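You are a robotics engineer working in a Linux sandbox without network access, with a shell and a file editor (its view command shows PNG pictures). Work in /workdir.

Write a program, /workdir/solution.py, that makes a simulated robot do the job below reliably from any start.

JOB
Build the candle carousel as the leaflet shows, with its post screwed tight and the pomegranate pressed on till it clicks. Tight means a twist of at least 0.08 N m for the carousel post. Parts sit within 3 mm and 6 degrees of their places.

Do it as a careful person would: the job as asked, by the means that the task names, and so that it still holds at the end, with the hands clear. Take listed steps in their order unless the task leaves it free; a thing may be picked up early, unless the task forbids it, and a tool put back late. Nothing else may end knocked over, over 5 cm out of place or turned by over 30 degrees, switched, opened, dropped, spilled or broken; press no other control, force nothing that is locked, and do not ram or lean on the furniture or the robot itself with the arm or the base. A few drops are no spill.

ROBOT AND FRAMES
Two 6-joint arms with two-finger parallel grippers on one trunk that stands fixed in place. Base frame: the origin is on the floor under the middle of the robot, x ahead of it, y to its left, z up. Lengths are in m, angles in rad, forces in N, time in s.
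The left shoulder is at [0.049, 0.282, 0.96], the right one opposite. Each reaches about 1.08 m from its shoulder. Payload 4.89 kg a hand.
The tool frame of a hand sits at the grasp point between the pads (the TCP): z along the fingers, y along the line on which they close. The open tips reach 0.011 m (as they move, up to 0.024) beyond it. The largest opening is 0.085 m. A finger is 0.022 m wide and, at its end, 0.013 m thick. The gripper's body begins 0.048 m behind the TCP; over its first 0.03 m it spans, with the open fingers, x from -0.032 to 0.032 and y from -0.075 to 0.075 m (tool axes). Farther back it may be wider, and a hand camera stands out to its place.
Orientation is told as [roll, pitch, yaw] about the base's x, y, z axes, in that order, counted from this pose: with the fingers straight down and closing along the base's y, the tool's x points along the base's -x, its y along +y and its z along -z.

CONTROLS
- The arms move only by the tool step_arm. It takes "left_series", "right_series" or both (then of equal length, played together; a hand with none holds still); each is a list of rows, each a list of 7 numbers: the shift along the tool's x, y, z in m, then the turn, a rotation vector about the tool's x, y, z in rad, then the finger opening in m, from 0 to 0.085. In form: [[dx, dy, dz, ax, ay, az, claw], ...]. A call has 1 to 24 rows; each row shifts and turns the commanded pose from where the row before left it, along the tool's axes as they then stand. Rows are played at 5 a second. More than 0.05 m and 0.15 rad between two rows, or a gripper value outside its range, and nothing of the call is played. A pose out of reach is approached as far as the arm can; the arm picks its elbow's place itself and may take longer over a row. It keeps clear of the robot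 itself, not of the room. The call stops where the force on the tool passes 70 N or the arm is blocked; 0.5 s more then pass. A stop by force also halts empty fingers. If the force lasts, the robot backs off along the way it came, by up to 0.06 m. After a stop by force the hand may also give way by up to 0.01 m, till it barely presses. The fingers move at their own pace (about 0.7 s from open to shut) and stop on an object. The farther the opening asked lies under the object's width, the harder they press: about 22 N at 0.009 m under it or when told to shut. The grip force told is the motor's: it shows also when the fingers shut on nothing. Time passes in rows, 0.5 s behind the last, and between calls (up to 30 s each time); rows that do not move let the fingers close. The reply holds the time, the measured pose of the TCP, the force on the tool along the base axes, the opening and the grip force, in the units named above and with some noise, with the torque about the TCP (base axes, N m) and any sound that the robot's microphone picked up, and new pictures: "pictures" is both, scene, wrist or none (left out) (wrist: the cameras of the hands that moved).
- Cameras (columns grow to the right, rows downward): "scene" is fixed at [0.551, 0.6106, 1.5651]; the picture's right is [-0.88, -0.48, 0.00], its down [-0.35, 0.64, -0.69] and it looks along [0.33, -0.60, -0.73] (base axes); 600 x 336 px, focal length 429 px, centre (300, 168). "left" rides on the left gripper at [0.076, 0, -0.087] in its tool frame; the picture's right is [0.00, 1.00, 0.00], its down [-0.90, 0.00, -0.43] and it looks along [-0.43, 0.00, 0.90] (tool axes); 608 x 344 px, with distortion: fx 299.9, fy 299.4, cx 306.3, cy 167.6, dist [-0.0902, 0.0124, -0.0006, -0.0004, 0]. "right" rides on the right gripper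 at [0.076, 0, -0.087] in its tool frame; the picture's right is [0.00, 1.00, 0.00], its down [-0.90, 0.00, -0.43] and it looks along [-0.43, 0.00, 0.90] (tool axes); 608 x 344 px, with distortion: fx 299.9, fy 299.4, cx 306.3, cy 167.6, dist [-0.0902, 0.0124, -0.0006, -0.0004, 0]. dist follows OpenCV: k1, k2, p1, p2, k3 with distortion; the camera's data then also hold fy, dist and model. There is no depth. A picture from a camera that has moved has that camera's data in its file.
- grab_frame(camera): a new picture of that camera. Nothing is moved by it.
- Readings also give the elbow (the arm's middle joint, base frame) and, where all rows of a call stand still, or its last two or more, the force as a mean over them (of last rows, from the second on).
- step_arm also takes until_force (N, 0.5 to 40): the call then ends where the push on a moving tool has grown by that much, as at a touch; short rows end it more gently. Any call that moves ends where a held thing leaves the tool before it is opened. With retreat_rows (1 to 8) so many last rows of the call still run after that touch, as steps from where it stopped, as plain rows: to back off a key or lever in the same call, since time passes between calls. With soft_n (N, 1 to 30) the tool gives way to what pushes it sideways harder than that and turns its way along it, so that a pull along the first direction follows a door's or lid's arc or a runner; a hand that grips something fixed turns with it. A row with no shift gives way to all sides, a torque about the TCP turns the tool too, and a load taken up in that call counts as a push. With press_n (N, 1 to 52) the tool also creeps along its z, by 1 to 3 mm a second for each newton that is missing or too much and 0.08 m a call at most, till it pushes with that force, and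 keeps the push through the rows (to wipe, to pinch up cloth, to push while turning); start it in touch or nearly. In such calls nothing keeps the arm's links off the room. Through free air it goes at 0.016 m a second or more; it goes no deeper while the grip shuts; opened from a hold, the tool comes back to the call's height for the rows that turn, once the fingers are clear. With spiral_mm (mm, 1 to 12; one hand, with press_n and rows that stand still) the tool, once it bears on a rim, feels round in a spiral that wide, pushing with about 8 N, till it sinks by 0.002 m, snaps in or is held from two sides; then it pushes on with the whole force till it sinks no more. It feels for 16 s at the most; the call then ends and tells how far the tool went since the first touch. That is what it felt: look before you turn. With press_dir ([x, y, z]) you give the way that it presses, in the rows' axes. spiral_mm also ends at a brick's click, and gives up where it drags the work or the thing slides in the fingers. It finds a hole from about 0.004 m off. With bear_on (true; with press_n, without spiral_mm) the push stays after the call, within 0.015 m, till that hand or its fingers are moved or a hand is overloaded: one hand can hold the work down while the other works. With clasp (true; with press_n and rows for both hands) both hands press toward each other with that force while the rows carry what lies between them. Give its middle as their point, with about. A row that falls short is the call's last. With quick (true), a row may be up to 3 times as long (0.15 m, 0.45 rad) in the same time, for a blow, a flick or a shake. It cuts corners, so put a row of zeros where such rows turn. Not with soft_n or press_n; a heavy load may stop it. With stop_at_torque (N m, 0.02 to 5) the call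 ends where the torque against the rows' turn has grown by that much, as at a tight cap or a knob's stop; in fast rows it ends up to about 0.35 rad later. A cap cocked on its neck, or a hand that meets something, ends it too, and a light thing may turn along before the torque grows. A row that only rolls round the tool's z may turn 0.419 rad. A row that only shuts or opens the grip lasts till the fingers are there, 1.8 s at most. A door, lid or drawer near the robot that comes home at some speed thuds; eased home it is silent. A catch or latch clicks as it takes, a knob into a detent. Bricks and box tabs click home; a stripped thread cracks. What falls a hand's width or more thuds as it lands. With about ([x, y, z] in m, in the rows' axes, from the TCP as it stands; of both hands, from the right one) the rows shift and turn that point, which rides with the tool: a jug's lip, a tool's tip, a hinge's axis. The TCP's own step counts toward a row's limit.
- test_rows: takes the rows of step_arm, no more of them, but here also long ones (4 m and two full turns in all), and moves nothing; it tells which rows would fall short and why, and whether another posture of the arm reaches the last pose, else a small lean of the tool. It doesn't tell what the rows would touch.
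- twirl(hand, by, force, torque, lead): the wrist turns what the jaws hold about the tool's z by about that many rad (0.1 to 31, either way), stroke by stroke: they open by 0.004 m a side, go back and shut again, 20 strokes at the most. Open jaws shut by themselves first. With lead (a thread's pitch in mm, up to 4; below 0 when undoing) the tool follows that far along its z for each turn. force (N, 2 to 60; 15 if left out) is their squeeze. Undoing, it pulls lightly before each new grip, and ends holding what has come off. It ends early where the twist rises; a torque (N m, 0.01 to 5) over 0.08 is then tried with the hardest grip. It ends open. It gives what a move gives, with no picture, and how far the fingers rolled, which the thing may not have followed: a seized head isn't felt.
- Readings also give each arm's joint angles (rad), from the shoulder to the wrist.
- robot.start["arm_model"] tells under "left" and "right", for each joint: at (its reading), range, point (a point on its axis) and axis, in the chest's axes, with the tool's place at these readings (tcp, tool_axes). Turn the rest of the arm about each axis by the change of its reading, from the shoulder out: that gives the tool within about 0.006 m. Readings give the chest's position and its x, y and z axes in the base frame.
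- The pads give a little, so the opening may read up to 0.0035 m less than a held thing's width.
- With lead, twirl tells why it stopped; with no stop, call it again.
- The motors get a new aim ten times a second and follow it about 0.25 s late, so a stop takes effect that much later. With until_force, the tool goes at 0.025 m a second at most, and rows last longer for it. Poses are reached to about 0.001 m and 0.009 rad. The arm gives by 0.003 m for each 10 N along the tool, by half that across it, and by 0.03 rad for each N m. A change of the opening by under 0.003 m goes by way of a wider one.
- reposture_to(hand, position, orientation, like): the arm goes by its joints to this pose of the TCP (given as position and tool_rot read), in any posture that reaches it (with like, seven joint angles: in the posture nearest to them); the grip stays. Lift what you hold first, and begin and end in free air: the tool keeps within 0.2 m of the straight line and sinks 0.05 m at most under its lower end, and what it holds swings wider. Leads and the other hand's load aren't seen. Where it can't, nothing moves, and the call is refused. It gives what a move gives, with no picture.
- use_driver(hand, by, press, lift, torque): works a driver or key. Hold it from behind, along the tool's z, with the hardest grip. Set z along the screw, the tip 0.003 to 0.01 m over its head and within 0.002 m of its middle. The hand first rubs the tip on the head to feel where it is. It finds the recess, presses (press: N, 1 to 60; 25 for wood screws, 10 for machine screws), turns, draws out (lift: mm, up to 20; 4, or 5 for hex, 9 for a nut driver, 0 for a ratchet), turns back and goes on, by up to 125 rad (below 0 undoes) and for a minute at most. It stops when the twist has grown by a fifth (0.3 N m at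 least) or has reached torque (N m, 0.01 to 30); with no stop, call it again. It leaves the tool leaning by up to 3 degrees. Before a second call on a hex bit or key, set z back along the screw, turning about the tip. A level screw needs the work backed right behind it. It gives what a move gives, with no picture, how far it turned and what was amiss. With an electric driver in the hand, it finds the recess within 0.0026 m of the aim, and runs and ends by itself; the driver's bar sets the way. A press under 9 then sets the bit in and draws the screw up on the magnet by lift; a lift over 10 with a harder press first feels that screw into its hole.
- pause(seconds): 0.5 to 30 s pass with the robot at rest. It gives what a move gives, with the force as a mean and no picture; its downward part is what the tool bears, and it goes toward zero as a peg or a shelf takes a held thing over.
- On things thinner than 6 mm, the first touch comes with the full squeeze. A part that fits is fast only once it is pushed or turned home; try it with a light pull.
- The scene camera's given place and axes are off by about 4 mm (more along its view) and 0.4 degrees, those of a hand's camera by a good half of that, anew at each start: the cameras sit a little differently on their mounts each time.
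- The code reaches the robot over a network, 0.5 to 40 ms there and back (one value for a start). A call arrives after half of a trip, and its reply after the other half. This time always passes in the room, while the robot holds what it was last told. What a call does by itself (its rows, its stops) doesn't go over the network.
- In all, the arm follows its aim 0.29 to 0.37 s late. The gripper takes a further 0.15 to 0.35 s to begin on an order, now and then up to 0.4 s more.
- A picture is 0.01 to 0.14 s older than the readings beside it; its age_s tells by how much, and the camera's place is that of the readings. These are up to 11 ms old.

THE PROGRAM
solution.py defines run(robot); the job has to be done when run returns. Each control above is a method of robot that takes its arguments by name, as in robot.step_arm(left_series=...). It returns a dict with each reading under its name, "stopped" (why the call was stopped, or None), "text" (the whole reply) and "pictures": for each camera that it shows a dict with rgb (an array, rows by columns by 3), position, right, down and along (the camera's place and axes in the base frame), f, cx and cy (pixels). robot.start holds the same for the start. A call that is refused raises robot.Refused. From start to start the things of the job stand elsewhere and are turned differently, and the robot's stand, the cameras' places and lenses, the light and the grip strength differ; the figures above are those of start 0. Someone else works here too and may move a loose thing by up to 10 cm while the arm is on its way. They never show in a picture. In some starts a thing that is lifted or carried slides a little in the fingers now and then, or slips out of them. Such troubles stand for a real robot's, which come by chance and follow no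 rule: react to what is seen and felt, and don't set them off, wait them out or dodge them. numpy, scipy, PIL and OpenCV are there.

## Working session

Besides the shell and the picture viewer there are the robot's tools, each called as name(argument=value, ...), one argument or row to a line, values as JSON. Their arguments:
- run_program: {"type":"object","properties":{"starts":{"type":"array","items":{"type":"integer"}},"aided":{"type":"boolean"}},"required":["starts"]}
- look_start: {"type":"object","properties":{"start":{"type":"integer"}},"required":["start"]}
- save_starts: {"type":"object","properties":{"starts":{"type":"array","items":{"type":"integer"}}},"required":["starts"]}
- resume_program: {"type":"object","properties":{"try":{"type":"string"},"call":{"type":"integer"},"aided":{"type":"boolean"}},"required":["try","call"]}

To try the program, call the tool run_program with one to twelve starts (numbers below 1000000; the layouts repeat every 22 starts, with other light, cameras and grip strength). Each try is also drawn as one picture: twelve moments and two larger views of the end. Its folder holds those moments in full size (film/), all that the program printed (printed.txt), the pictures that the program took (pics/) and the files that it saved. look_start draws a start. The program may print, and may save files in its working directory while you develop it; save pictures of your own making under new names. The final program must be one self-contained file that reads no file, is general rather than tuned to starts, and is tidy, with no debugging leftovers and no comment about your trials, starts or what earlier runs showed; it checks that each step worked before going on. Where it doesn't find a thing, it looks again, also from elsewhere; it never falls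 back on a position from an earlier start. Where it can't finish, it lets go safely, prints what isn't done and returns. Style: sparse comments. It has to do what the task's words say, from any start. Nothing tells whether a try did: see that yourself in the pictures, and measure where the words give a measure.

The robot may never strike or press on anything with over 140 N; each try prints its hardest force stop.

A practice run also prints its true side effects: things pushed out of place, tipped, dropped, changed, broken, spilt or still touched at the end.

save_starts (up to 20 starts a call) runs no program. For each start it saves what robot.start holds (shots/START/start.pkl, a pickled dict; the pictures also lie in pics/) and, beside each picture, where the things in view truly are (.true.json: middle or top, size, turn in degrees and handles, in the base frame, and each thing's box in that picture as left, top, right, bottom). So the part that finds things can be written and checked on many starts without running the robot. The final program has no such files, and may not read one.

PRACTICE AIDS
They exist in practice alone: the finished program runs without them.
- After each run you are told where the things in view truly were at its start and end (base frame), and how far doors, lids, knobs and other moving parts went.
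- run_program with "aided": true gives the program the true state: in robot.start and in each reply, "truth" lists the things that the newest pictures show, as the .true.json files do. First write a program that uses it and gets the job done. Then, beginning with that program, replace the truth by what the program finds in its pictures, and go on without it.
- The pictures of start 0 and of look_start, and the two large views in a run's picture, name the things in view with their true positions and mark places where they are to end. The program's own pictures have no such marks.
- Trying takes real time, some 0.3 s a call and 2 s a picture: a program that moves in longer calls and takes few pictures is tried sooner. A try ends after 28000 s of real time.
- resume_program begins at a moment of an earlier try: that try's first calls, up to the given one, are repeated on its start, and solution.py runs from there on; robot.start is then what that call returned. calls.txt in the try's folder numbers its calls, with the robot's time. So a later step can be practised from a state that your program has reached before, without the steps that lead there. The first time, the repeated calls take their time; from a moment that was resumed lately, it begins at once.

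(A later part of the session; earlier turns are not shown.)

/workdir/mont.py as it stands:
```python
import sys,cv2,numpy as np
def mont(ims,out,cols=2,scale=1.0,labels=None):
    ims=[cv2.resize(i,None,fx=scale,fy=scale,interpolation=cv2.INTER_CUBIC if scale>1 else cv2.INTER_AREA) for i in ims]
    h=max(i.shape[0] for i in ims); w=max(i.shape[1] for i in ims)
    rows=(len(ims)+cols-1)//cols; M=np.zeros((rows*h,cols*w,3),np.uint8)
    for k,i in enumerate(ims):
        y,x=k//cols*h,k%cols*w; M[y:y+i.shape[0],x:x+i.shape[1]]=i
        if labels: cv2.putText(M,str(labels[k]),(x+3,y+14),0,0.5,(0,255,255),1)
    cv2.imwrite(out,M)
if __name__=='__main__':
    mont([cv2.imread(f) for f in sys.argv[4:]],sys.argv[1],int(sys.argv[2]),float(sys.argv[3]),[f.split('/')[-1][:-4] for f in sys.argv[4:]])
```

resume_program(
  try="007_start27",
  call=42,
)

```text
start 27: the program ran to its end; ended at 156 s after 69 calls; force stops 0; side effects: carousel vane3 is still touched; picture: runs/008_start27/film.png
truly, at the start (base frame, m): red tealight middle [0.702, 0.34, 0.751], turned 91.0 degrees; red tealight middle [0.946, 0.378, 0.749], turned 58.0 degrees; red tealight middle [0.838, 0.015, 0.751], turned 180.0 degrees; red tealight middle [0.884, -0.27, 0.751], turned 45.0 degrees; slotted wooden hub middle [0.916, 0.156, 0.748], turned 145.0 degrees; melon vane middle [0.657, 0.172, 0.748], turned -150.0 degrees; melon vane middle [0.824, 0.373, 0.743], turned -66.0 degrees; melon vane middle [0.868, 0.247, 0.748], turned 176.0 degrees; melon vane middle [0.68, -0.186, 0.759], turned -90.0 degrees; melon vane middle [0.729, -0.285, 0.748], turned -105.0 degrees; melon vane middle [0.738, -0.095, 0.748], turned 173.0 degrees; carousel post middle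 [0.895, 0.03, 0.817], turned 0.0 degrees; pomegranate finial middle [0.818, -0.094, 0.765], turned 165.0 degrees; marble carousel foot middle [0.73, 0.03, 0.753], turned -90.0 degrees; carousel board middle [0.785, 0.03, 0.746], turned -90.0 degrees
truly, at the end (base frame, m): red tealight middle [0.702, 0.34, 0.751], turned 91.0 degrees; red tealight middle [0.946, 0.378, 0.749], turned 58.0 degrees; red tealight middle [0.838, 0.015, 0.751], turned 180.0 degrees; red tealight middle [0.884, -0.27, 0.751], turned 45.0 degrees; slotted wooden hub middle [0.727, 0.028, 0.776], turned 135.0 degrees; melon vane middle [0.657, 0.172, 0.748], turned -150.0 degrees; melon vane middle [0.824, 0.373, 0.743], turned -66.0 degrees; melon vane middle [0.869, 0.247, 0.748], turned 176.0 degrees; melon vane middle [0.706, -0.05, 0.96], turned 180.0 degrees; melon vane middle [0.729, -0.285, 0.748], turned -105.0 degrees; melon vane middle [0.738, -0.095, 0.748], turned 173.0 degrees; carousel post middle [0.726, 0.103, 0.765], turned -167.0 degrees; pomegranate finial middle [0.818, -0.094, 0.765], turned 165.0 degrees; marble carousel foot middle [0.73, 0.03, 0.753], turned -90.0 degrees; carousel board middle [0.785, 0.03, 0.746], turned -90.0 degrees; carousel leaflet middle [1.076, -0.07, 0.863], turned -90.0 degrees
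left -> [0.7972 0.0963 0.97  ] err [-66.4  18.2 -67.9] [-0.703 -1.689 -1.706] F [-0.3, 0.7, -0.3] w 0.0304 t 68.0
left -> [0.7672 0.0663 0.96  ] err [-36.6  48.3 -57.5] [-0.696 -1.671 -1.694] F [0.2, 1.1, -0.3] w 0.0304 t 69.2
left -> [0.8272 0.1263 0.96  ] err [-96.  -11.6 -57. ] [-0.855 -2.13  -1.264] F [0.5, 1.3, 0.1] w 0.0304 t 70.3
left -> [0.702 0.34  0.77 ] err [-0.9 -0.6  7.7] [ 0.    -0.002  0.007] F [-7.3, -3.5, 24.1] w 0.0308 t 77.8
left claw 0.07 w 0.0695 f 0.1 [-0.3, 0.7, -0.1]
left -> [0.702 0.34  0.9  ] err [ 1.4  0.8 -9.7] [ 0.004 -0.004 -0.004] F [0.0, 0.1, 0.2] w 0.0695 t 82.0
exact 4 [ 0.5 -0.2 -0.4]
exact 4 [-0.3  0.5  1.1]
left claw 0.047 w 0.0551 f 43.4 [0.5, -0.4, -0.1]
exact 4 [-0.4  0.8 -0.1]
left -> [0.73 0.03 0.9 ] err [-1.   0.1 -0.6] [ 0.002 -0.002  0.004] F [0.2, 0.4, -0.9] w 0.0551 t 117.6
[]
  at [0.7291, 0.0302, 0.8993] [0.2, 0.7, 0.2] [0.0, 0.02, 0.0] 0.0551
left claw 0.07 w 0.0703 f 0.2 [0.4, -0.5, 0.6]
exact 3 [ 0.3 -0.1 -0. ]
right claw 0 w 0.0025 f 40.0 [0.2, -0.2, -0.2]
right -> [ 0.68   -0.1673  0.823 ] err [-0.6  1.   0.4] [-0.001  0.    -0.002] F [-0.1, -0.3, 0.1] w 0.0025 t 137.4
right -> [ 0.73  -0.     0.985] err [-1.2  3.5  3.3] [-0.003 -0.002 -0.003] F [-0.3, -0.1, 0.4] w 0.0025 t 141.9
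```

```bash
cd /workdir; ls; ls ex src runs; cat ex/lib.py; cat ex/e5.py
```

```text
ex
mont.py
pics
runs
shots
solution.py
src
start0
top.txt
truth.py
v.png
v2.png
ex:
ba.py
ba2.py
dev.py
e1.py
e2.py
e3.py
e4.py
e5.py
g1.pkl
g1.py
g2.py
g3.py
geom.py
lib.py
models.py
mounts.pkl
t.py

runs:
002_start5
004_start0
005_start5
006_start1
006_start27
006_start5
007_start27
008_start27

src:
a_base.py
b_shape.py
c_parts.py
d_vision.py
import numpy as np, pickle, time, json
from scipy.spatial.transform import Rotation as Rot
R0=np.diag([-1.,1,-1])
def rpy(r,p,y): return Rot.from_euler('xyz',[r,p,y]).as_matrix()@R0
def unit(v): v=np.asarray(v,float); return v/np.linalg.norm(v)
CAMP=np.array([0.076,0,-0.087])
CAMR=np.array([[0,1,0],[-0.9026,0,-0.4305],[-0.4305,0,0.9026]]).T
class Bot:
    def __init__(s,robot):
        s.r=robot; s.last=robot.start; s.grip={h:min(0.085,robot.start[h+'_gripper_width']) for h in('left','right')}; s.log=[]
    def pose(s,h): return np.array(s.last[h+'_position']), rpy(*s.last[h+'_tool_rot'])
    def upd(s,o):
        s.last={**s.last,**o}; return o
    def rows(s,h,p,R,g=None,step=0.045,astep=0.14,frm=None):
        p0,Ra=frm or s.pose(h); g=s.grip[h] if g is None else g
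        rv=Rot.from_matrix(Ra.T@R).as_rotvec(); d=np.array(p)-p0
        n=int(max(1,np.ceil(np.linalg.norm(d)/step),np.ceil(np.linalg.norm(rv)/astep)))
        out=[]
        for i in range(n):
            Ri=Ra@Rot.from_rotvec(rv*i/n).as_matrix()
            out.append([*map(float,Ri.T@d/n),*map(float,rv/n),float(g)])
        return out
    def move(s,h,p,R=None,g=None,step=0.045,astep=0.14,settle=2,v=False,**k):
        if R is None: R=s.pose(h)[1]
        rows=s.rows(h,p,R,g,step,astep)
        if g is not None: s.grip[h]=g
        if not k: rows+=[[0,0,0,0,0,0,s.grip[h]]]*settle
        for i in range(0,len(rows),24):
            o=s.upd(s.r.step_arm(**{h+'_series':rows[i:i+24]},**k))
            if o['stopped']: print('STOP',o['stopped']); break
        q,Q=s.pose(h)
        if v or k or np.linalg.norm(q-p)>0.004: print(h,'->',np.round(p,4),'err',np.round((q-p)*1000,1),np.round(Rot.from_matrix(Q@R.T).as_rotvec(),3),'F',o[h+'_contact_force'],'w',o[h+'_gripper_width'],'t',o['time'])
        if k: print(s.extra(o))
        return o
    def extra(s,o): return [l for l in o['text'].split('\n') if not l.startswith(('left','right','chest','time'))]
    def exact(s,h,p,R,tol=0.0004):
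        for i in range(5):
            s.move(h,p,R,settle=1)
            if np.linalg.norm((s.pose(h)[0]-p)[:2])<tol: break
        print('exact',i,np.round((s.pose(h)[0]-p)*1000,1))
    def claw(s,h,g):
        s.grip[h]=g
        o=s.upd(s.r.step_arm(**{h+'_series':[[0,0,0,0,0,0,g]]*2}))
        print(h,'claw',g,'w',o[h+'_gripper_width'],'f',o[h+'_gripper_force'],o[h+'_contact_force']); return o
    def snap(s,c,tag=''):
        o=s.upd(s.r.grab_frame(camera=c)); pic=o['pictures'][c]
        s.log.append(dict(tag=tag,cam=c,pic=pic,read={k:v for k,v in s.last.items() if k not in('pictures','arm_model','text')}))
        return pic
    def save(s): pickle.dump(s.log,open('log.pkl','wb'))
    def look(s,h,target,dist,yaw,pitch=0,roll=0,tag='',off=-0.15):
        R=rpy(roll,pitch,yaw); C=R@CAMR
        d=unit(C[:,2]+off*C[:,1]); p=np.array(target)-d*dist-R@CAMP
        s.move(h,p,R); return s.snap(h,tag)
def ik(h,p,R):
    sg=1 if h=='left' else -1
    W=np.array(p)-0.242*R[:,2]-np.array([0.06,0.42*sg,0.96])
    r=np.hypot(W[0],W[1]); psi=np.arctan2(W[1],W[0])+sg*np.arcsin(0.134/r)
    u=np.array([np.cos(psi),np.sin(psi),0]); v=np.array([-u[1],u[0],0])
    a=unit(np.cross(R[:,2],v)); P=W-0.1*a
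    d=np.hypot(P@u,P[2])
    b=np.cross(a,R[:,2])
    return d, np.arctan2(R[:,1]@(-a),R[:,1]@(-b)*-1)
def run(robot):
    b=Bot(robot); L,Rt='left','right'; b.grip[L]=0.03
    b.upd(robot.pause(seconds=0.5))
    def rest(h):
        b.upd(robot.pause(seconds=0.5)); print('  at',b.last[h+'_position'],b.last[h+'_contact_force'],b.last[h+'_ft_torque'],b.last[h+'_gripper_width'])
    a=np.radians(44.3); C=np.array([0.73+0.052*np.cos(a),0.03+0.052*np.sin(a),0]); R=rpy(0,0,a+np.pi/2-np.pi)
    R=rpy(0,0,a-np.pi/2+np.pi/2)
    b.move(L,C+[0.03,0.03,0.97],R); b.move(L,C+[0.0,0.0,0.96],R)
    b.move(L,C+[0.06,0.06,0.96],rpy(0,0.5,a)); b.move(L,[0.7,0.3,0.9],rpy(0,0,0)); b.move(L,[0.702,0.34,0.77],rpy(0,0,0),step=0.02); b.claw(L,0.07); b.move(L,[0.702,0.34,0.9],rpy(0,0,0))
    b.move(Rt,[0.72,-0.10,0.93],rpy(0,-0.9,1.57))
    R=rpy(0,-0.1,-0.3)
    b.move(L,[0.916,0.156,0.86],R,g=0.08); b.snap(L,'hub')
    b.exact(L,[0.916,0.156,0.785],R); b.exact(L,[0.916,0.156,0.766],R); b.claw(L,0.047); b.snap(L,'hubheld')
    b.move(L,[0.9,0.156,0.9],R); b.snap(L,'hubheld')
    b.move(L,[0.73,0.08,0.99],rpy(0,-1.0,-1.2)); b.move(L,[0.73,0.03,0.97],rpy(0,-1.1,-1.2)); b.snap(Rt,'hubheld')
    b.move(L,[0.73,0.05,0.99],R)
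    b.exact(L,[0.73,0.03,0.945],R); b.snap(Rt,'hubheld'); b.snap(L,'hubheld')
    b.move(L,[0.73,0.03,0.90],R,step=0.004,until_force=4); rest(L); b.snap(Rt,'hubheld')
    b.claw(L,0.07); b.move(L,[0.73,0.03,0.96],R); b.snap(L,'hubon'); b.snap(Rt,'hubon')
    b.move(Rt,[0.68,-0.18,0.93],rpy(0,0,1.57),g=0.012)
    b.move(L,[0.73,0.14,0.96],rpy(0,-0.8,-1.45),g=0.085); b.snap(L,'hubon')
    TV=np.array([[0,1,0],[-0.9977,0,-0.067],[-0.067,0,0.9977]]); O=np.array([0.68,-0.136,0.7595])
    R=rpy(0,-0.067,1.5708); G=O+TV@[0.027,0,0.0115+0.024]
    b.move(Rt,G+[0,0,0.03],R); b.snap(Rt,'vane'); b.exact(Rt,G,R); b.claw(Rt,0); b.snap(Rt,'vaneheld')
    b.move(Rt,G+TV[:,2]*0.03,R,step=0.005,v=True); b.snap(Rt,'vaneheld')
    b.move(Rt,[0.7,-0.15,0.99],rpy(0,0,1.57))
    for yaw,pitch in((1.57,-0.9),(0.8,-0.6),(0,0),(-1,0),(-1.57,0.5)):
        b.move(Rt,[0.73,-0.0,0.985],rpy(0,pitch,yaw)); b.snap(L,'vaneheld')
    b.snap(Rt,'vaneheld')
    b.move(Rt,[0.73,-0.05,0.99],rpy(0,0,0))
    b.save()
```

```bash
cd /workdir; cat src/*.py; cat ex/dev.py ex/geom.py ex/models.py
```

```text
"""Builds the candle carousel: post, tealights, hub, vanes, pomegranate."""
import itertools

import cv2
import numpy as np
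from scipy.ndimage import map_coordinates
from scipy.spatial import ConvexHull
from scipy.spatial.transform import Rotation

MM = 1e-3
X, Y, Z = np.eye(3)
HANDS = ("left", "right")


# ---------------------------------------------------------------- poses

def unit(v):
    v = np.asarray(v, float)
    return v / np.maximum(np.linalg.norm(v, axis=-1, keepdims=True), 1e-12)


def rot(v):
    return Rotation.from_rotvec(v).as_matrix()


def rotvec(R):
    return Rotation.from_matrix(R).as_rotvec()


def pose(p=(0, 0, 0), R=np.eye(3)):
    p, R = np.asarray(p, float), np.asarray(R, float)
    T = np.zeros(np.broadcast_shapes(p.shape[:-1], R.shape[:-2]) + (4, 4))
    T[..., :3, :3], T[..., :3, 3], T[..., 3, 3] = R, p, 1
    return T


def turn(v):
    return pose(R=rot(v))


def inv(T):
    Rt = np.swapaxes(T[..., :3, :3], -1, -2)
    return pose(-(Rt @ T[..., :3, 3:])[..., 0], Rt)


def apply(T, points):
    """Points (N, 3) or one point carried by one pose or by a stack of poses."""
    points = np.asarray(points, float)
    if points.ndim == 1:
        return T[..., :3, :3] @ points + T[..., :3, 3]
    return points @ np.swapaxes(T[..., :3, :3], -1, -2) + T[..., None, :3, 3]


def align(a, b):
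    """The least rotation that takes direction a to direction b."""
    axis = np.cross(a, b)
    angle = np.arctan2(np.linalg.norm(axis), np.dot(a, b))
    if np.linalg.norm(axis) < 1e-9:
        axis = np.cross(a, X if abs(a[0]) < 0.9 else Y)
    return rot(unit(axis) * angle)


def between(a, b):
    return np.arccos(np.clip(np.sum(unit(a) * unit(b), -1), -1, 1))


def gap(A, B):
    """Distance and angle between two poses."""
    return np.linalg.norm(A[:3, 3] - B[:3, 3]), np.linalg.norm(rotvec(A[:3, :3].T @ B[:3, :3]))


def blend(A, B, t):
    t = np.asarray(t, float)[:, None]
    return pose(A[:3, 3] + t * (B[:3, 3] - A[:3, 3]), A[:3, :3] @ rot(t * rotvec(A[:3, :3].T @ B[:3, :3])))


def circle(count):
    return np.arange(count) * 2 * np.pi / count


# ---------------------------------------------------------------- shapes (given in mm)

NONE, RED, GREEN, WHITE, WOOD, BRASS, WALNUT, METAL, DARK, MAT, OTHER = range(11)


def prism(outline, low, high, axis=2):
    outline = np.asarray(outline, float)
    return np.vstack([np.insert(outline, axis, level, axis=1) for level in (low, high)]) * MM


def box(x0, x1, y0, y1, z0, z1):
    return prism([(x0, y0), (x1, y0), (x1, y1), (x0, y1)], z0, z1)


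def lathe(*profile, sides=32):
    a = circle(sides)
    grow = 1 + (np.pi / sides) ** 2 / 3
    return np.vstack([np.c_[grow * r * np.cos(a), grow * r * np.sin(a), np.full(sides, z)]
                      for r, z in profile]) * MM


class Shape:
    """Convex solids, each given as (corners, colour) or as (corners, colour, solid it is a hole in)."""

    def __init__(self, solids):
        self.solids = solids
        self.colour = np.array([s[1] for s in solids])
        self.holes = [(k, s[2]) for k, s in enumerate(solids) if len(s) > 2]
        self.corners = np.vstack([s[0] for s in solids])
        planes, ends, sides, self.first = [], [], [], []
        seen = 0
        for solid in solids:
            hull = ConvexHull(solid[0])
            _, keep, face = np.unique(hull.equations.round(6) + 0.0, axis=0, return_index=True, return_inverse=True)
            face = face.ravel() + len(planes)
            self.first.append(len(planes))
            planes += list(hull.equations[keep])
            i, k = np.nonzero(face[:, None] < face[hull.neighbors])
            ends.append(np.c_[hull.simplices[i, (k + 1) % 3], hull.simplices[i, (k + 2) % 3]] + seen)
            sides.append(np.c_[face[i], face[hull.neighbors[i, k]]])
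            seen += len(solid[0])
        self.planes, self.ends, self.sides = np.array(planes), np.vstack(ends), np.vstack(sides)
        normals = self.planes[self.sides, :3]
        self.sharp = between(normals[:, 0], normals[:, 1]) > 0.6
        self.centre = (self.corners.min(0) + self.corners.max(0)) / 2
        self.radius = np.linalg.norm(self.corners - self.centre, axis=1).max()

    def cast(self, origin, rays):
        """Distance and colour of what each ray meets first."""
        slope = (rays @ self.planes[:, :3].T).astype(np.float32)
        slope[np.abs(slope) < 1e-9] = 1e-9
        t = -(self.planes[:, :3] @ origin + self.planes[:, 3]).astype(np.float32) / slope
        enter = np.maximum.reduceat(np.where(slope < 0, t, -np.inf), self.first, axis=1)
        leave = np.minimum.reduceat(np.where(slope > 0, t, np.inf), self.first, axis=1)
        colour = np.tile(self.colour, (len(rays), 1))
        for hole, solid in self.holes:
            inside = (enter[:, hole] <= enter[:, solid]) & (enter[:, solid] < leave[:, hole])
            enter[inside, solid] = leave[inside, hole]
            colour[inside, solid] = self.colour[hole]
            enter[:, hole] = np.inf
        enter[(enter >= leave) | (enter < 0)] = np.inf
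        nearest, every = enter.argmin(1), np.arange(len(rays))
        distance = enter[every, nearest]
        return distance, np.where(np.isfinite(distance), colour[every, nearest], NONE)

    def outline(self, origin, spacing):
        """Points along the creases and the silhouette, as corner pairs and fractions."""
        front = (self.planes[:, :3] @ origin + self.planes[:, 3] > 0)[self.sides]
        ends = self.ends[(front[:, 0] != front[:, 1]) | (front[:, 0] & self.sharp)]
        length = np.linalg.norm(self.corners[ends[:, 0]] - self.corners[ends[:, 1]], axis=1)
        total = np.cumsum(length)
        marks = np.arange(spacing / 2, total[-1], spacing)
        edge = np.searchsorted(total, marks)
        return ends[edge], (1 - (total[edge] - marks) / length[edge])[:, None]

PIXEL = np.array([-0.5, -0.5])

# ---------------------------------------------------------------- pictures

def ramp(v, low, high):
    return np.clip((v - low) / (high - low), 0, 1)


def colour_maps(rgb):
    """How well each pixel suits each colour class, from 0 to 1."""
    log = np.log(cv2.GaussianBlur(rgb, (0, 0), 0.6) + 4)
    a, b = log[..., 0] - log[..., 1], log[..., 1] - log[..., 2]
    light = log.max(-1)
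    plain = ramp(np.abs(a), 0.2, 0.1) * ramp(np.abs(b), 0.24, 0.14)
    maps = np.ones((11,) + a.shape, np.float32)
    maps[RED] = ramp(a - 1.2 * np.maximum(b, 0), 0.17, 0.42) * ramp(a, 0.22, 0.4)
    maps[GREEN] = ramp(-a, 0.08, 0.25) * ramp(b, -0.02, 0.12)
    maps[WHITE] = ramp(np.abs(a), 0.22, 0.1) * ramp(b, 0.33, 0.2) * ramp(b, -0.06, 0.02) * ramp(light, 4.0, 4.5)
    maps[BRASS] = ramp(b - np.maximum(a, 0.05), 0.13, 0.28) * ramp(a, -0.12, -0.02)
    maps[WOOD] = ramp(a + b, 0.13, 0.27) * ramp(a, 0.0, 0.08) * ramp(b, 0.03, 0.12) * ramp(a - b, 0.3, 0.15)
    maps[WALNUT] = ramp(a, 0.14, 0.26) * ramp(b, 0.03, 0.15) * ramp(a - b, 0.42, 0.25) * ramp(light, 5.05, 4.75)
    maps[METAL] = plain
    maps[MAT] = ramp(a + b, 0.16, 0.06) * ramp(a + b, -0.35, -0.25) * ramp(np.abs(a), 0.22, 0.14) * ramp(light, 3.9, 4.4)
    around = cv2.morphologyEx(light, cv2.MORPH_CLOSE, np.ones((13, 13), np.uint8))
    maps[DARK] = ramp(around - light, 0.1, 0.35)
    return maps


class View:
    """A picture with its camera; `cover` lists (shape, pose) of what may stand in front."""

    def __init__(self, picture, mount=np.eye(4), cover=()):
        self.rgb = np.asarray(picture["rgb"], np.float32)
        u, _, v = np.linalg.svd(np.array([picture[k] for k in ("right", "down", "along")]).T)
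        self.given = pose(picture["position"], u @ v)
        self.T = self.given @ mount
        self.focal = np.array([picture["f"], picture.get("fy", picture["f"])])
        self.middle = np.array([picture["cx"], picture["cy"]]) + PIXEL
        self.lens = np.array(picture.get("dist", np.zeros(5)), float)
        self.size = np.array(self.rgb.shape[1::-1])
        self.cover = list(cover)
        self.maps = colour_maps(self.rgb)

    @property
    def eye(self):
        return self.T[:3, 3]

    def distort(self, q):
        k1, k2, p1, p2, k3 = self.lens
        x, y = q[..., 0], q[..., 1]
        r = np.minimum(x * x + y * y, 2.5)
        return np.stack([x * k + 2 * p1 * x * y + p2 * (r + 2 * x * x),
                         y * k + p1 * (r + 2 * y * y) + 2 * p2 * x * y], -1)

    def project(self, points):
        q = (points - self.eye) @ self.T[:3, :3]
        return self.distort(np.clip(q[..., :2] / np.maximum(q[..., 2:], 1e-4), -3, 3)) * self.focal + self.middle

    def rays(self, pixels):
        goal = (np.asarray(pixels, float) - self.middle) / self.focal
        q = goal.copy()
        for _ in range(6):
            q += goal - self.distort(q)
        return unit(np.concatenate([q, np.ones(q.shape[:-1] + (1,))], -1)) @ self.T[:3, :3].T

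    def onto(self, pixels, height):
        rays = self.rays(pixels)
        return self.eye + rays * (height - self.eye[2]) / np.minimum(rays[..., 2:], -1e-3)

    def inside(self, pixels, margin=0):
        return ((pixels >= margin) & (pixels <= self.size - 1 - margin)).all(-1)

    def sample(self, pixels):
        flat = pixels.reshape(-1, 2).T[::-1]
        planes = [map_coordinates(self.rgb[..., c], flat, order=1, mode="nearest") for c in range(3)]
        return np.stack(planes, -1).reshape(pixels.shape[:-1] + (3,))

    def suits(self, colour, pixels):
        u, v = np.moveaxis(np.clip(pixels + 0.5, 0, self.size - 1).astype(int), -1, 0)
        return self.maps[colour, v, u]

    def cast(self, shape, T, rays):
        return shape.cast(apply(inv(T), self.eye), rays @ T[:3, :3])

    def covered(self, rays, distance):
        hidden = np.zeros(len(rays), bool)
        for shape, T in self.cover:
            to = apply(T, shape.centre) - self.eye
            near = ~hidden & (np.linalg.norm(np.cross(rays, to), axis=1) < shape.radius)
            if near.any():
                hidden[near] = self.cast(shape, T, rays[near])[0] < distance[near]
        return hidden


def match_edges(view, shape, T, reach, step=4.0):
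    """Pairs the visible edges of a shape with the edges found within `reach` pixels of them."""
    origin = apply(inv(T), view.eye)
    ends, t = shape.outline(origin, step * np.linalg.norm(origin - shape.centre) / view.focal[0])
    a, b = shape.corners[ends[:, 0]], shape.corners[ends[:, 1]]
    points = a + t * (b - a)
    at = view.project(apply(T, points))
    along = view.project(apply(T, points + 1e-4 * unit(b - a))) - at
    distance = np.linalg.norm(points - origin, axis=1)
    keep = view.inside(at, 3) & (np.linalg.norm(along, axis=1) * distance > 2.5e-5 * view.focal[0])
    ends, t, points, at, along, distance = (v[keep] for v in (ends, t, points, at, unit(along), distance))
    if not len(at):
        return None
    normal = along[:, ::-1] * (1, -1)
    probes = view.rays(at[:, None] + normal[:, None] * np.array([-2, -0.15, 0.15, 2])[:, None]).reshape(-1, 3)
    depth, colour = (v.reshape(-1, 4) for v in view.cast(shape, T, probes))
    keep = np.abs(depth[:, 1:3] - distance[:, None]).min(1) < 3 * MM
    keep &= (colour[:, 0] == colour[:, 1]) & (colour[:, 2] == colour[:, 3]) & (colour != OTHER).all(1)
    keep &= (colour[:, 1] != colour[:, 2])
    keep &= ~view.covered(probes, np.repeat(distance, 4)).reshape(-1, 4).any(1)
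    if keep.sum() < 3:
        return None
    ends, t, points, at, along, normal, colour = (v[keep] for v in (ends, t, points, at, along, normal, colour))

    offsets = np.arange(-reach - 2, reach + 2.1, 0.5)
    line = at[:, None] + normal[:, None] * offsets[:, None]
    profile = sum(view.sample(line + k * along[:, None]) for k in (-1, 0, 1)) / 3
    change = np.linalg.norm(profile[:, 6:-2] - profile[:, 2:-6], axis=-1)
    one, other = colour[:, 1:2], colour[:, 2:3]
    score = change / (change + 12)
    for own, facing, beside in ((one, other, line[:, :-8]), (other, one, line[:, 8:])):
        fits = np.where(own == NONE, 1 - 0.7 * view.suits(facing, beside), view.suits(own, beside))
        score = score * (0.1 + 0.9 * fits)
    peak = (change >= np.roll(change, 1, 1)) & (change >= np.roll(change, -1, 1))
    peak[:, [0, -1]] = False
    offsets = offsets[4:-4]
    best = np.clip((peak * score * np.exp(-0.5 * (offsets / reach) ** 2)).argmax(1), 1, len(offsets) - 2)
    every = np.arange(len(at))
    left, top, right = (change[every, best + k] for k in (-1, 0, 1))
    shift = offsets[best] + 0.5 * np.clip((right - left) / np.maximum(2 * (2 * top - left - right), 1e-3), -1, 1)
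    return dict(view=view, ends=ends, t=t, points=points, normal=normal, found=at + normal * shift[:, None],
                weight=(peak * score)[every, best], colour=colour[:, 1:3])


def misfit(match, points):
    return ((match["view"].project(points) - match["found"]) * match["normal"]).sum(-1)


def robust_step(residuals, count, weight, width, stiffness):
    """Gauss-Newton with Cauchy weights; `stiffness` ties each unknown to zero."""
    r = residuals(np.zeros(count))
    J = np.stack([(residuals(1e-5 * e) - r) / 1e-5 for e in np.eye(count)], 1)
    x = np.zeros(count)
    for _ in range(4):
        w = weight / (1 + ((r + J @ x) / width) ** 2)
        x = -np.linalg.solve((J.T * w) @ J + np.diag(stiffness), (J.T * w) @ r)
    return x

import sys,pickle,glob,time,json
sys.path.insert(0,'/workdir')
for _f in sorted(glob.glob('/workdir/src/[a-y]_*.py')): exec(compile(open(_f).read(),_f,'exec'))
from mont import mont
np.set_printoptions(precision=3,suppress=True,linewidth=170)
def draw(view,shape,T,size=170,zoom=3.5,reach=2):
    c=view.project(apply(T,shape.centre)); x0,y0=(c-size/2).round().astype(int)
    M=np.array([[zoom,0,-x0*zoom],[0,zoom,-y0*zoom]],float)
    im=cv2.warpAffine(view.rgb[...,::-1].astype(np.uint8),M,(int(size*zoom),)*2,flags=cv2.INTER_CUBIC)
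    m=match_edges(view,shape,T,reach,3.0)
    if m:
        P=view.project(apply(T,m['points'])); r=misfit(m,apply(T,m['points']))
        for p,w,e in zip(P,m['weight'],r):
            cv2.circle(im,tuple(((p-(x0,y0))*zoom*16).round().astype(int)),18,(255,0,0) if w<0.15 else (0,255,255) if abs(e)>0.6 else (0,255,0),-1,cv2.LINE_AA,4)
    return im
exec(open('/workdir/ex/dev.py').read())
def vane_solids(p):
    th,x0,x1,H,c,tw,tl,zb,beta,xb,xa,half,r1,r2,r3,tb,xt,rs,s1,s2,s3,s4,s5=p
    tab=prism([(x0,0),(x1,0),(x1,H-c),(x1-c,H),(x0+c,H),(x0,H-c)],-th/2,th/2,1)
    ten=box(x0,x0+tw,-th/2,th/2,-tl,0.01)
    B=pose((0,0,zb*MM),rot(X*beta*0.01)); half*=0.01
    def sector(r,k):
        a=np.linspace(-1,1,11)*(half-k*1e-4); w=(xb-xa)*np.tan(half)-k*0.01
        ex=xa+r*np.cos(half); ey=r*np.sin(half)-k*0.01
        yy=np.linspace(-1,1,11)*ey; R=r+rs
        return apply(B,prism([(xb+k*0.01,w),(xb+k*0.01,-w),*zip(ex+np.sqrt(R*R-yy*yy)-np.sqrt(R*R-ey*ey),yy)],-tb/2+k*0.01,tb/2-k*0.01))
    return [(tab,WOOD),(ten,WOOD),(sector(r1,0),RED),(sector(r2,1),WHITE),(sector(r3,2),GREEN)]
def joint(views,build,p,T,free,cams,rounds=(6,4,3,2,2,2),verbose=True):
    p=np.array(p,float); T=list(T)
    for reach in rounds:
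        sh=Shape(build(p)); ms=[(k,match_edges(v,sh,T[k],reach,3)) for k,v in views]; ms=[(k,m) for k,m in ms if m]
        n=6*len(T)
        def res(x):
            q=p.copy(); q[free]+=x[n:n+len(free)]*1000; C=np.vstack([s[0] for s in build(q)]); out=[]
            for i,(k,m) in enumerate(ms):
                a,b=C[m['ends'][:,0]],C[m['ends'][:,1]]; P=apply(T[k]@pose(x[6*k:6*k+3],rot(x[6*k+3:6*k+6])),a+m['t']*(b-a))
                v=m['view']; T0=v.T
                if cams: e=x[n+len(free):].reshape(-1,6)[v.cam]; v.T=T0@pose(e[:3],rot(e[3:]))
                out.append(misfit(m,P)); v.T=T0
            return np.concatenate(out)
        w=np.concatenate([m['weight'] for k,m in ms])
        st=[1e3]*3+[1]*3; x=robust_step(res,n+len(free)+6*cams,w,reach/4,st*len(T)+[1e5]*len(free)+([1e5]*3+[3e4]*3)*cams)
        r=res(x); p[free]+=x[n:n+len(free)]*1000
        T=[T[k]@pose(x[6*k:6*k+3],rot(x[6*k+3:6*k+6])) for k in range(len(T))]
        if cams:
            for v in {id(v):v for k,v in views}.values(): e=x[n+len(free):].reshape(-1,6)[v.cam]; v.T=v.T@pose(e[:3],rot(e[3:]))
        if verbose: print(reach,len(r),'med',np.median(abs(r[w>0.2])).round(3),(w>0.2).mean().round(2))
    return p,T
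sys.path.insert(0,'/workdir/ex')
import lib
NOM=pose(lib.CAMP,rot(rotvec(lib.CAMR)))
def toolpose(l,h=None): h=h or l['cam']; return pose(l['read'][h+'_position'],lib.rpy(*l['read'][h+'_tool_rot']))
def mkview(l,mount=np.eye(4),mix=1.0):
    v=View(l['pic']); v.given=blend(v.given,toolpose(l)@NOM,[mix])[0]; v.T=v.given@mount; v.cam=int(l['cam']=='right'); return v
def shifts(V,sh,T):
    out=[]
    for v in V:
        m=match_edges(v,sh,T,2); P=apply(T,m['points']); r=misfit(m,P); w=m['weight']/(1+(r/0.5)**2)
        out.append(np.linalg.solve((m['normal'].T*w)@m['normal'],(m['normal'].T*w)@r))
    return np.array(out)
def hub_solids(p):
    R,h,a,b,w,r=p
    S=[(lathe((R,0),(R,h)),WOOD),(lathe((r,-0.01),(r,h+0.01),sides=12),DARK,0)]
    return S+[(box(a,b,-w,w,5,h+0.01)@rot(Z*t).T,DARK,0) for t in circle(6)]
def post_solids(p):
    r,rf,hf,top,hc,rc,rp,tip,cone=p
    return [(lathe((r,1),(r,top-1),sides=24),WALNUT),(lathe((rf,0),(rf,hf),sides=24),BRASS),(lathe((rc,top-hc),(rc,top),sides=24),BRASS),(lathe((rp,top-1),(rp,tip-cone),(0.5,tip),sides=12),METAL)]
def tea_solids(p):
    R,h,r,d=p
    return [(lathe((R,0),(R,h)),METAL),(lathe((r,h-1),(r,h+d)),RED)]
def fin_solids(p):
    r,zc,R,Rz,rc,top,r2=p
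    t=np.linspace(-1.35,1.35,13)
    return [(lathe(*zip(R*np.cos(t),zc+Rz*np.sin(t)),sides=24),RED),(lathe((r,0),(r,9),(r2,zc-10),sides=16),BRASS),(lathe((rc,zc+10),(rc,top),sides=8),RED)]
```

```bash
cd /workdir; cat mont.py truth.py; tail -5 runs/007_start27/calls.txt; ls runs/008_start27; python3 -c "
import pickle
L=pickle.load(open('runs/008_start27/log.pkl','rb'))
for i,l in enumerate(L): print(i,l['tag'],l['cam'])
"
```

```text
import sys,cv2,numpy as np
def mont(ims,out,cols=2,scale=1.0,labels=None):
    ims=[cv2.resize(i,None,fx=scale,fy=scale,interpolation=cv2.INTER_CUBIC if scale>1 else cv2.INTER_AREA) for i in ims]
    h=max(i.shape[0] for i in ims); w=max(i.shape[1] for i in ims)
    rows=(len(ims)+cols-1)//cols; M=np.zeros((rows*h,cols*w,3),np.uint8)
    for k,i in enumerate(ims):
        y,x=k//cols*h,k%cols*w; M[y:y+i.shape[0],x:x+i.shape[1]]=i
        if labels: cv2.putText(M,str(labels[k]),(x+3,y+14),0,0.5,(0,255,255),1)
    cv2.imwrite(out,M)
if __name__=='__main__':
    mont([cv2.imread(f) for f in sys.argv[4:]],sys.argv[1],int(sys.argv[2]),float(sys.argv[3]),[f.split('/')[-1][:-4] for f in sys.argv[4:]])
import json,sys,pickle
def things(s):
    out=[]
    for c in ['scene','left','right']:
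        for t in json.load(open(f'/workdir/shots/{s}/pics/000_{c}.true.json'))['things']:
            if not any(t['name']==o['name'] and t['centre']==o['centre'] for o in out): out.append(t)
    return sorted(out,key=lambda t:t['name'])
if __name__=='__main__':
  for s in map(int,sys.argv[1:]):
    st=pickle.load(open(f'/workdir/shots/{s}/start.pkl','rb'))
    print('START',s,st['left_position'],st['left_tool_rot'],st['right_position'],st['right_tool_rot'],st['chest position'])
    for t in things(s): print('  ',t['name'][:12],t['centre'],t['yaw'],t['tilt'],t['size'] if s==0 else '', {k:v for k,v in t.items() if k not in('name','centre','yaw','tilt','size','box','foot_top_z')} or '')
91 226.9 s grab_frame
92 230.0 s step_arm
93 230.0 s grab_frame
94 232.7 s step_arm
95 234.4 s step_arm
calls.txt
film
film.png
log.pkl
pics
printed.txt
solution.py
0 hub left
1 hubheld left
2 hubheld left
3 hubheld right
4 hubheld right
5 hubheld left
6 hubheld right
7 hubon left
8 hubon right
9 hubon left
10 vane right
11 vaneheld right
12 vaneheld right
13 vaneheld left
14 vaneheld left
15 vaneheld left
16 vaneheld left
17 vaneheld left
18 vaneheld right
```

View /workdir/start0/pics/000_scene.png

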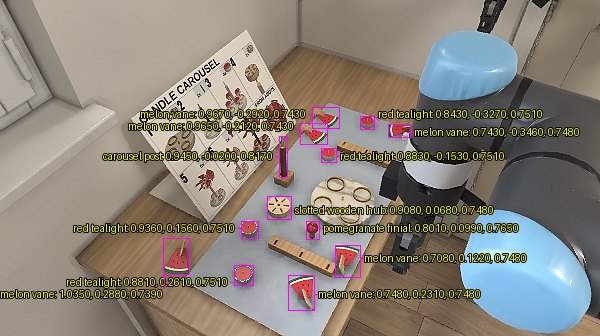

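```bash
cd /workdir; python3 -c "
import pickle
from mont import mont
L=pickle.load(open('runs/008_start27/log.pkl','rb'))
idx=[0,1,3,4,5,7,10,11,12,13,14,15,16,17,18]
mont([L[i]['pic']['rgb'][...,::-1] for i in idx],'v.png',3,1.0,idx)
"
```

```text
(no output)
```

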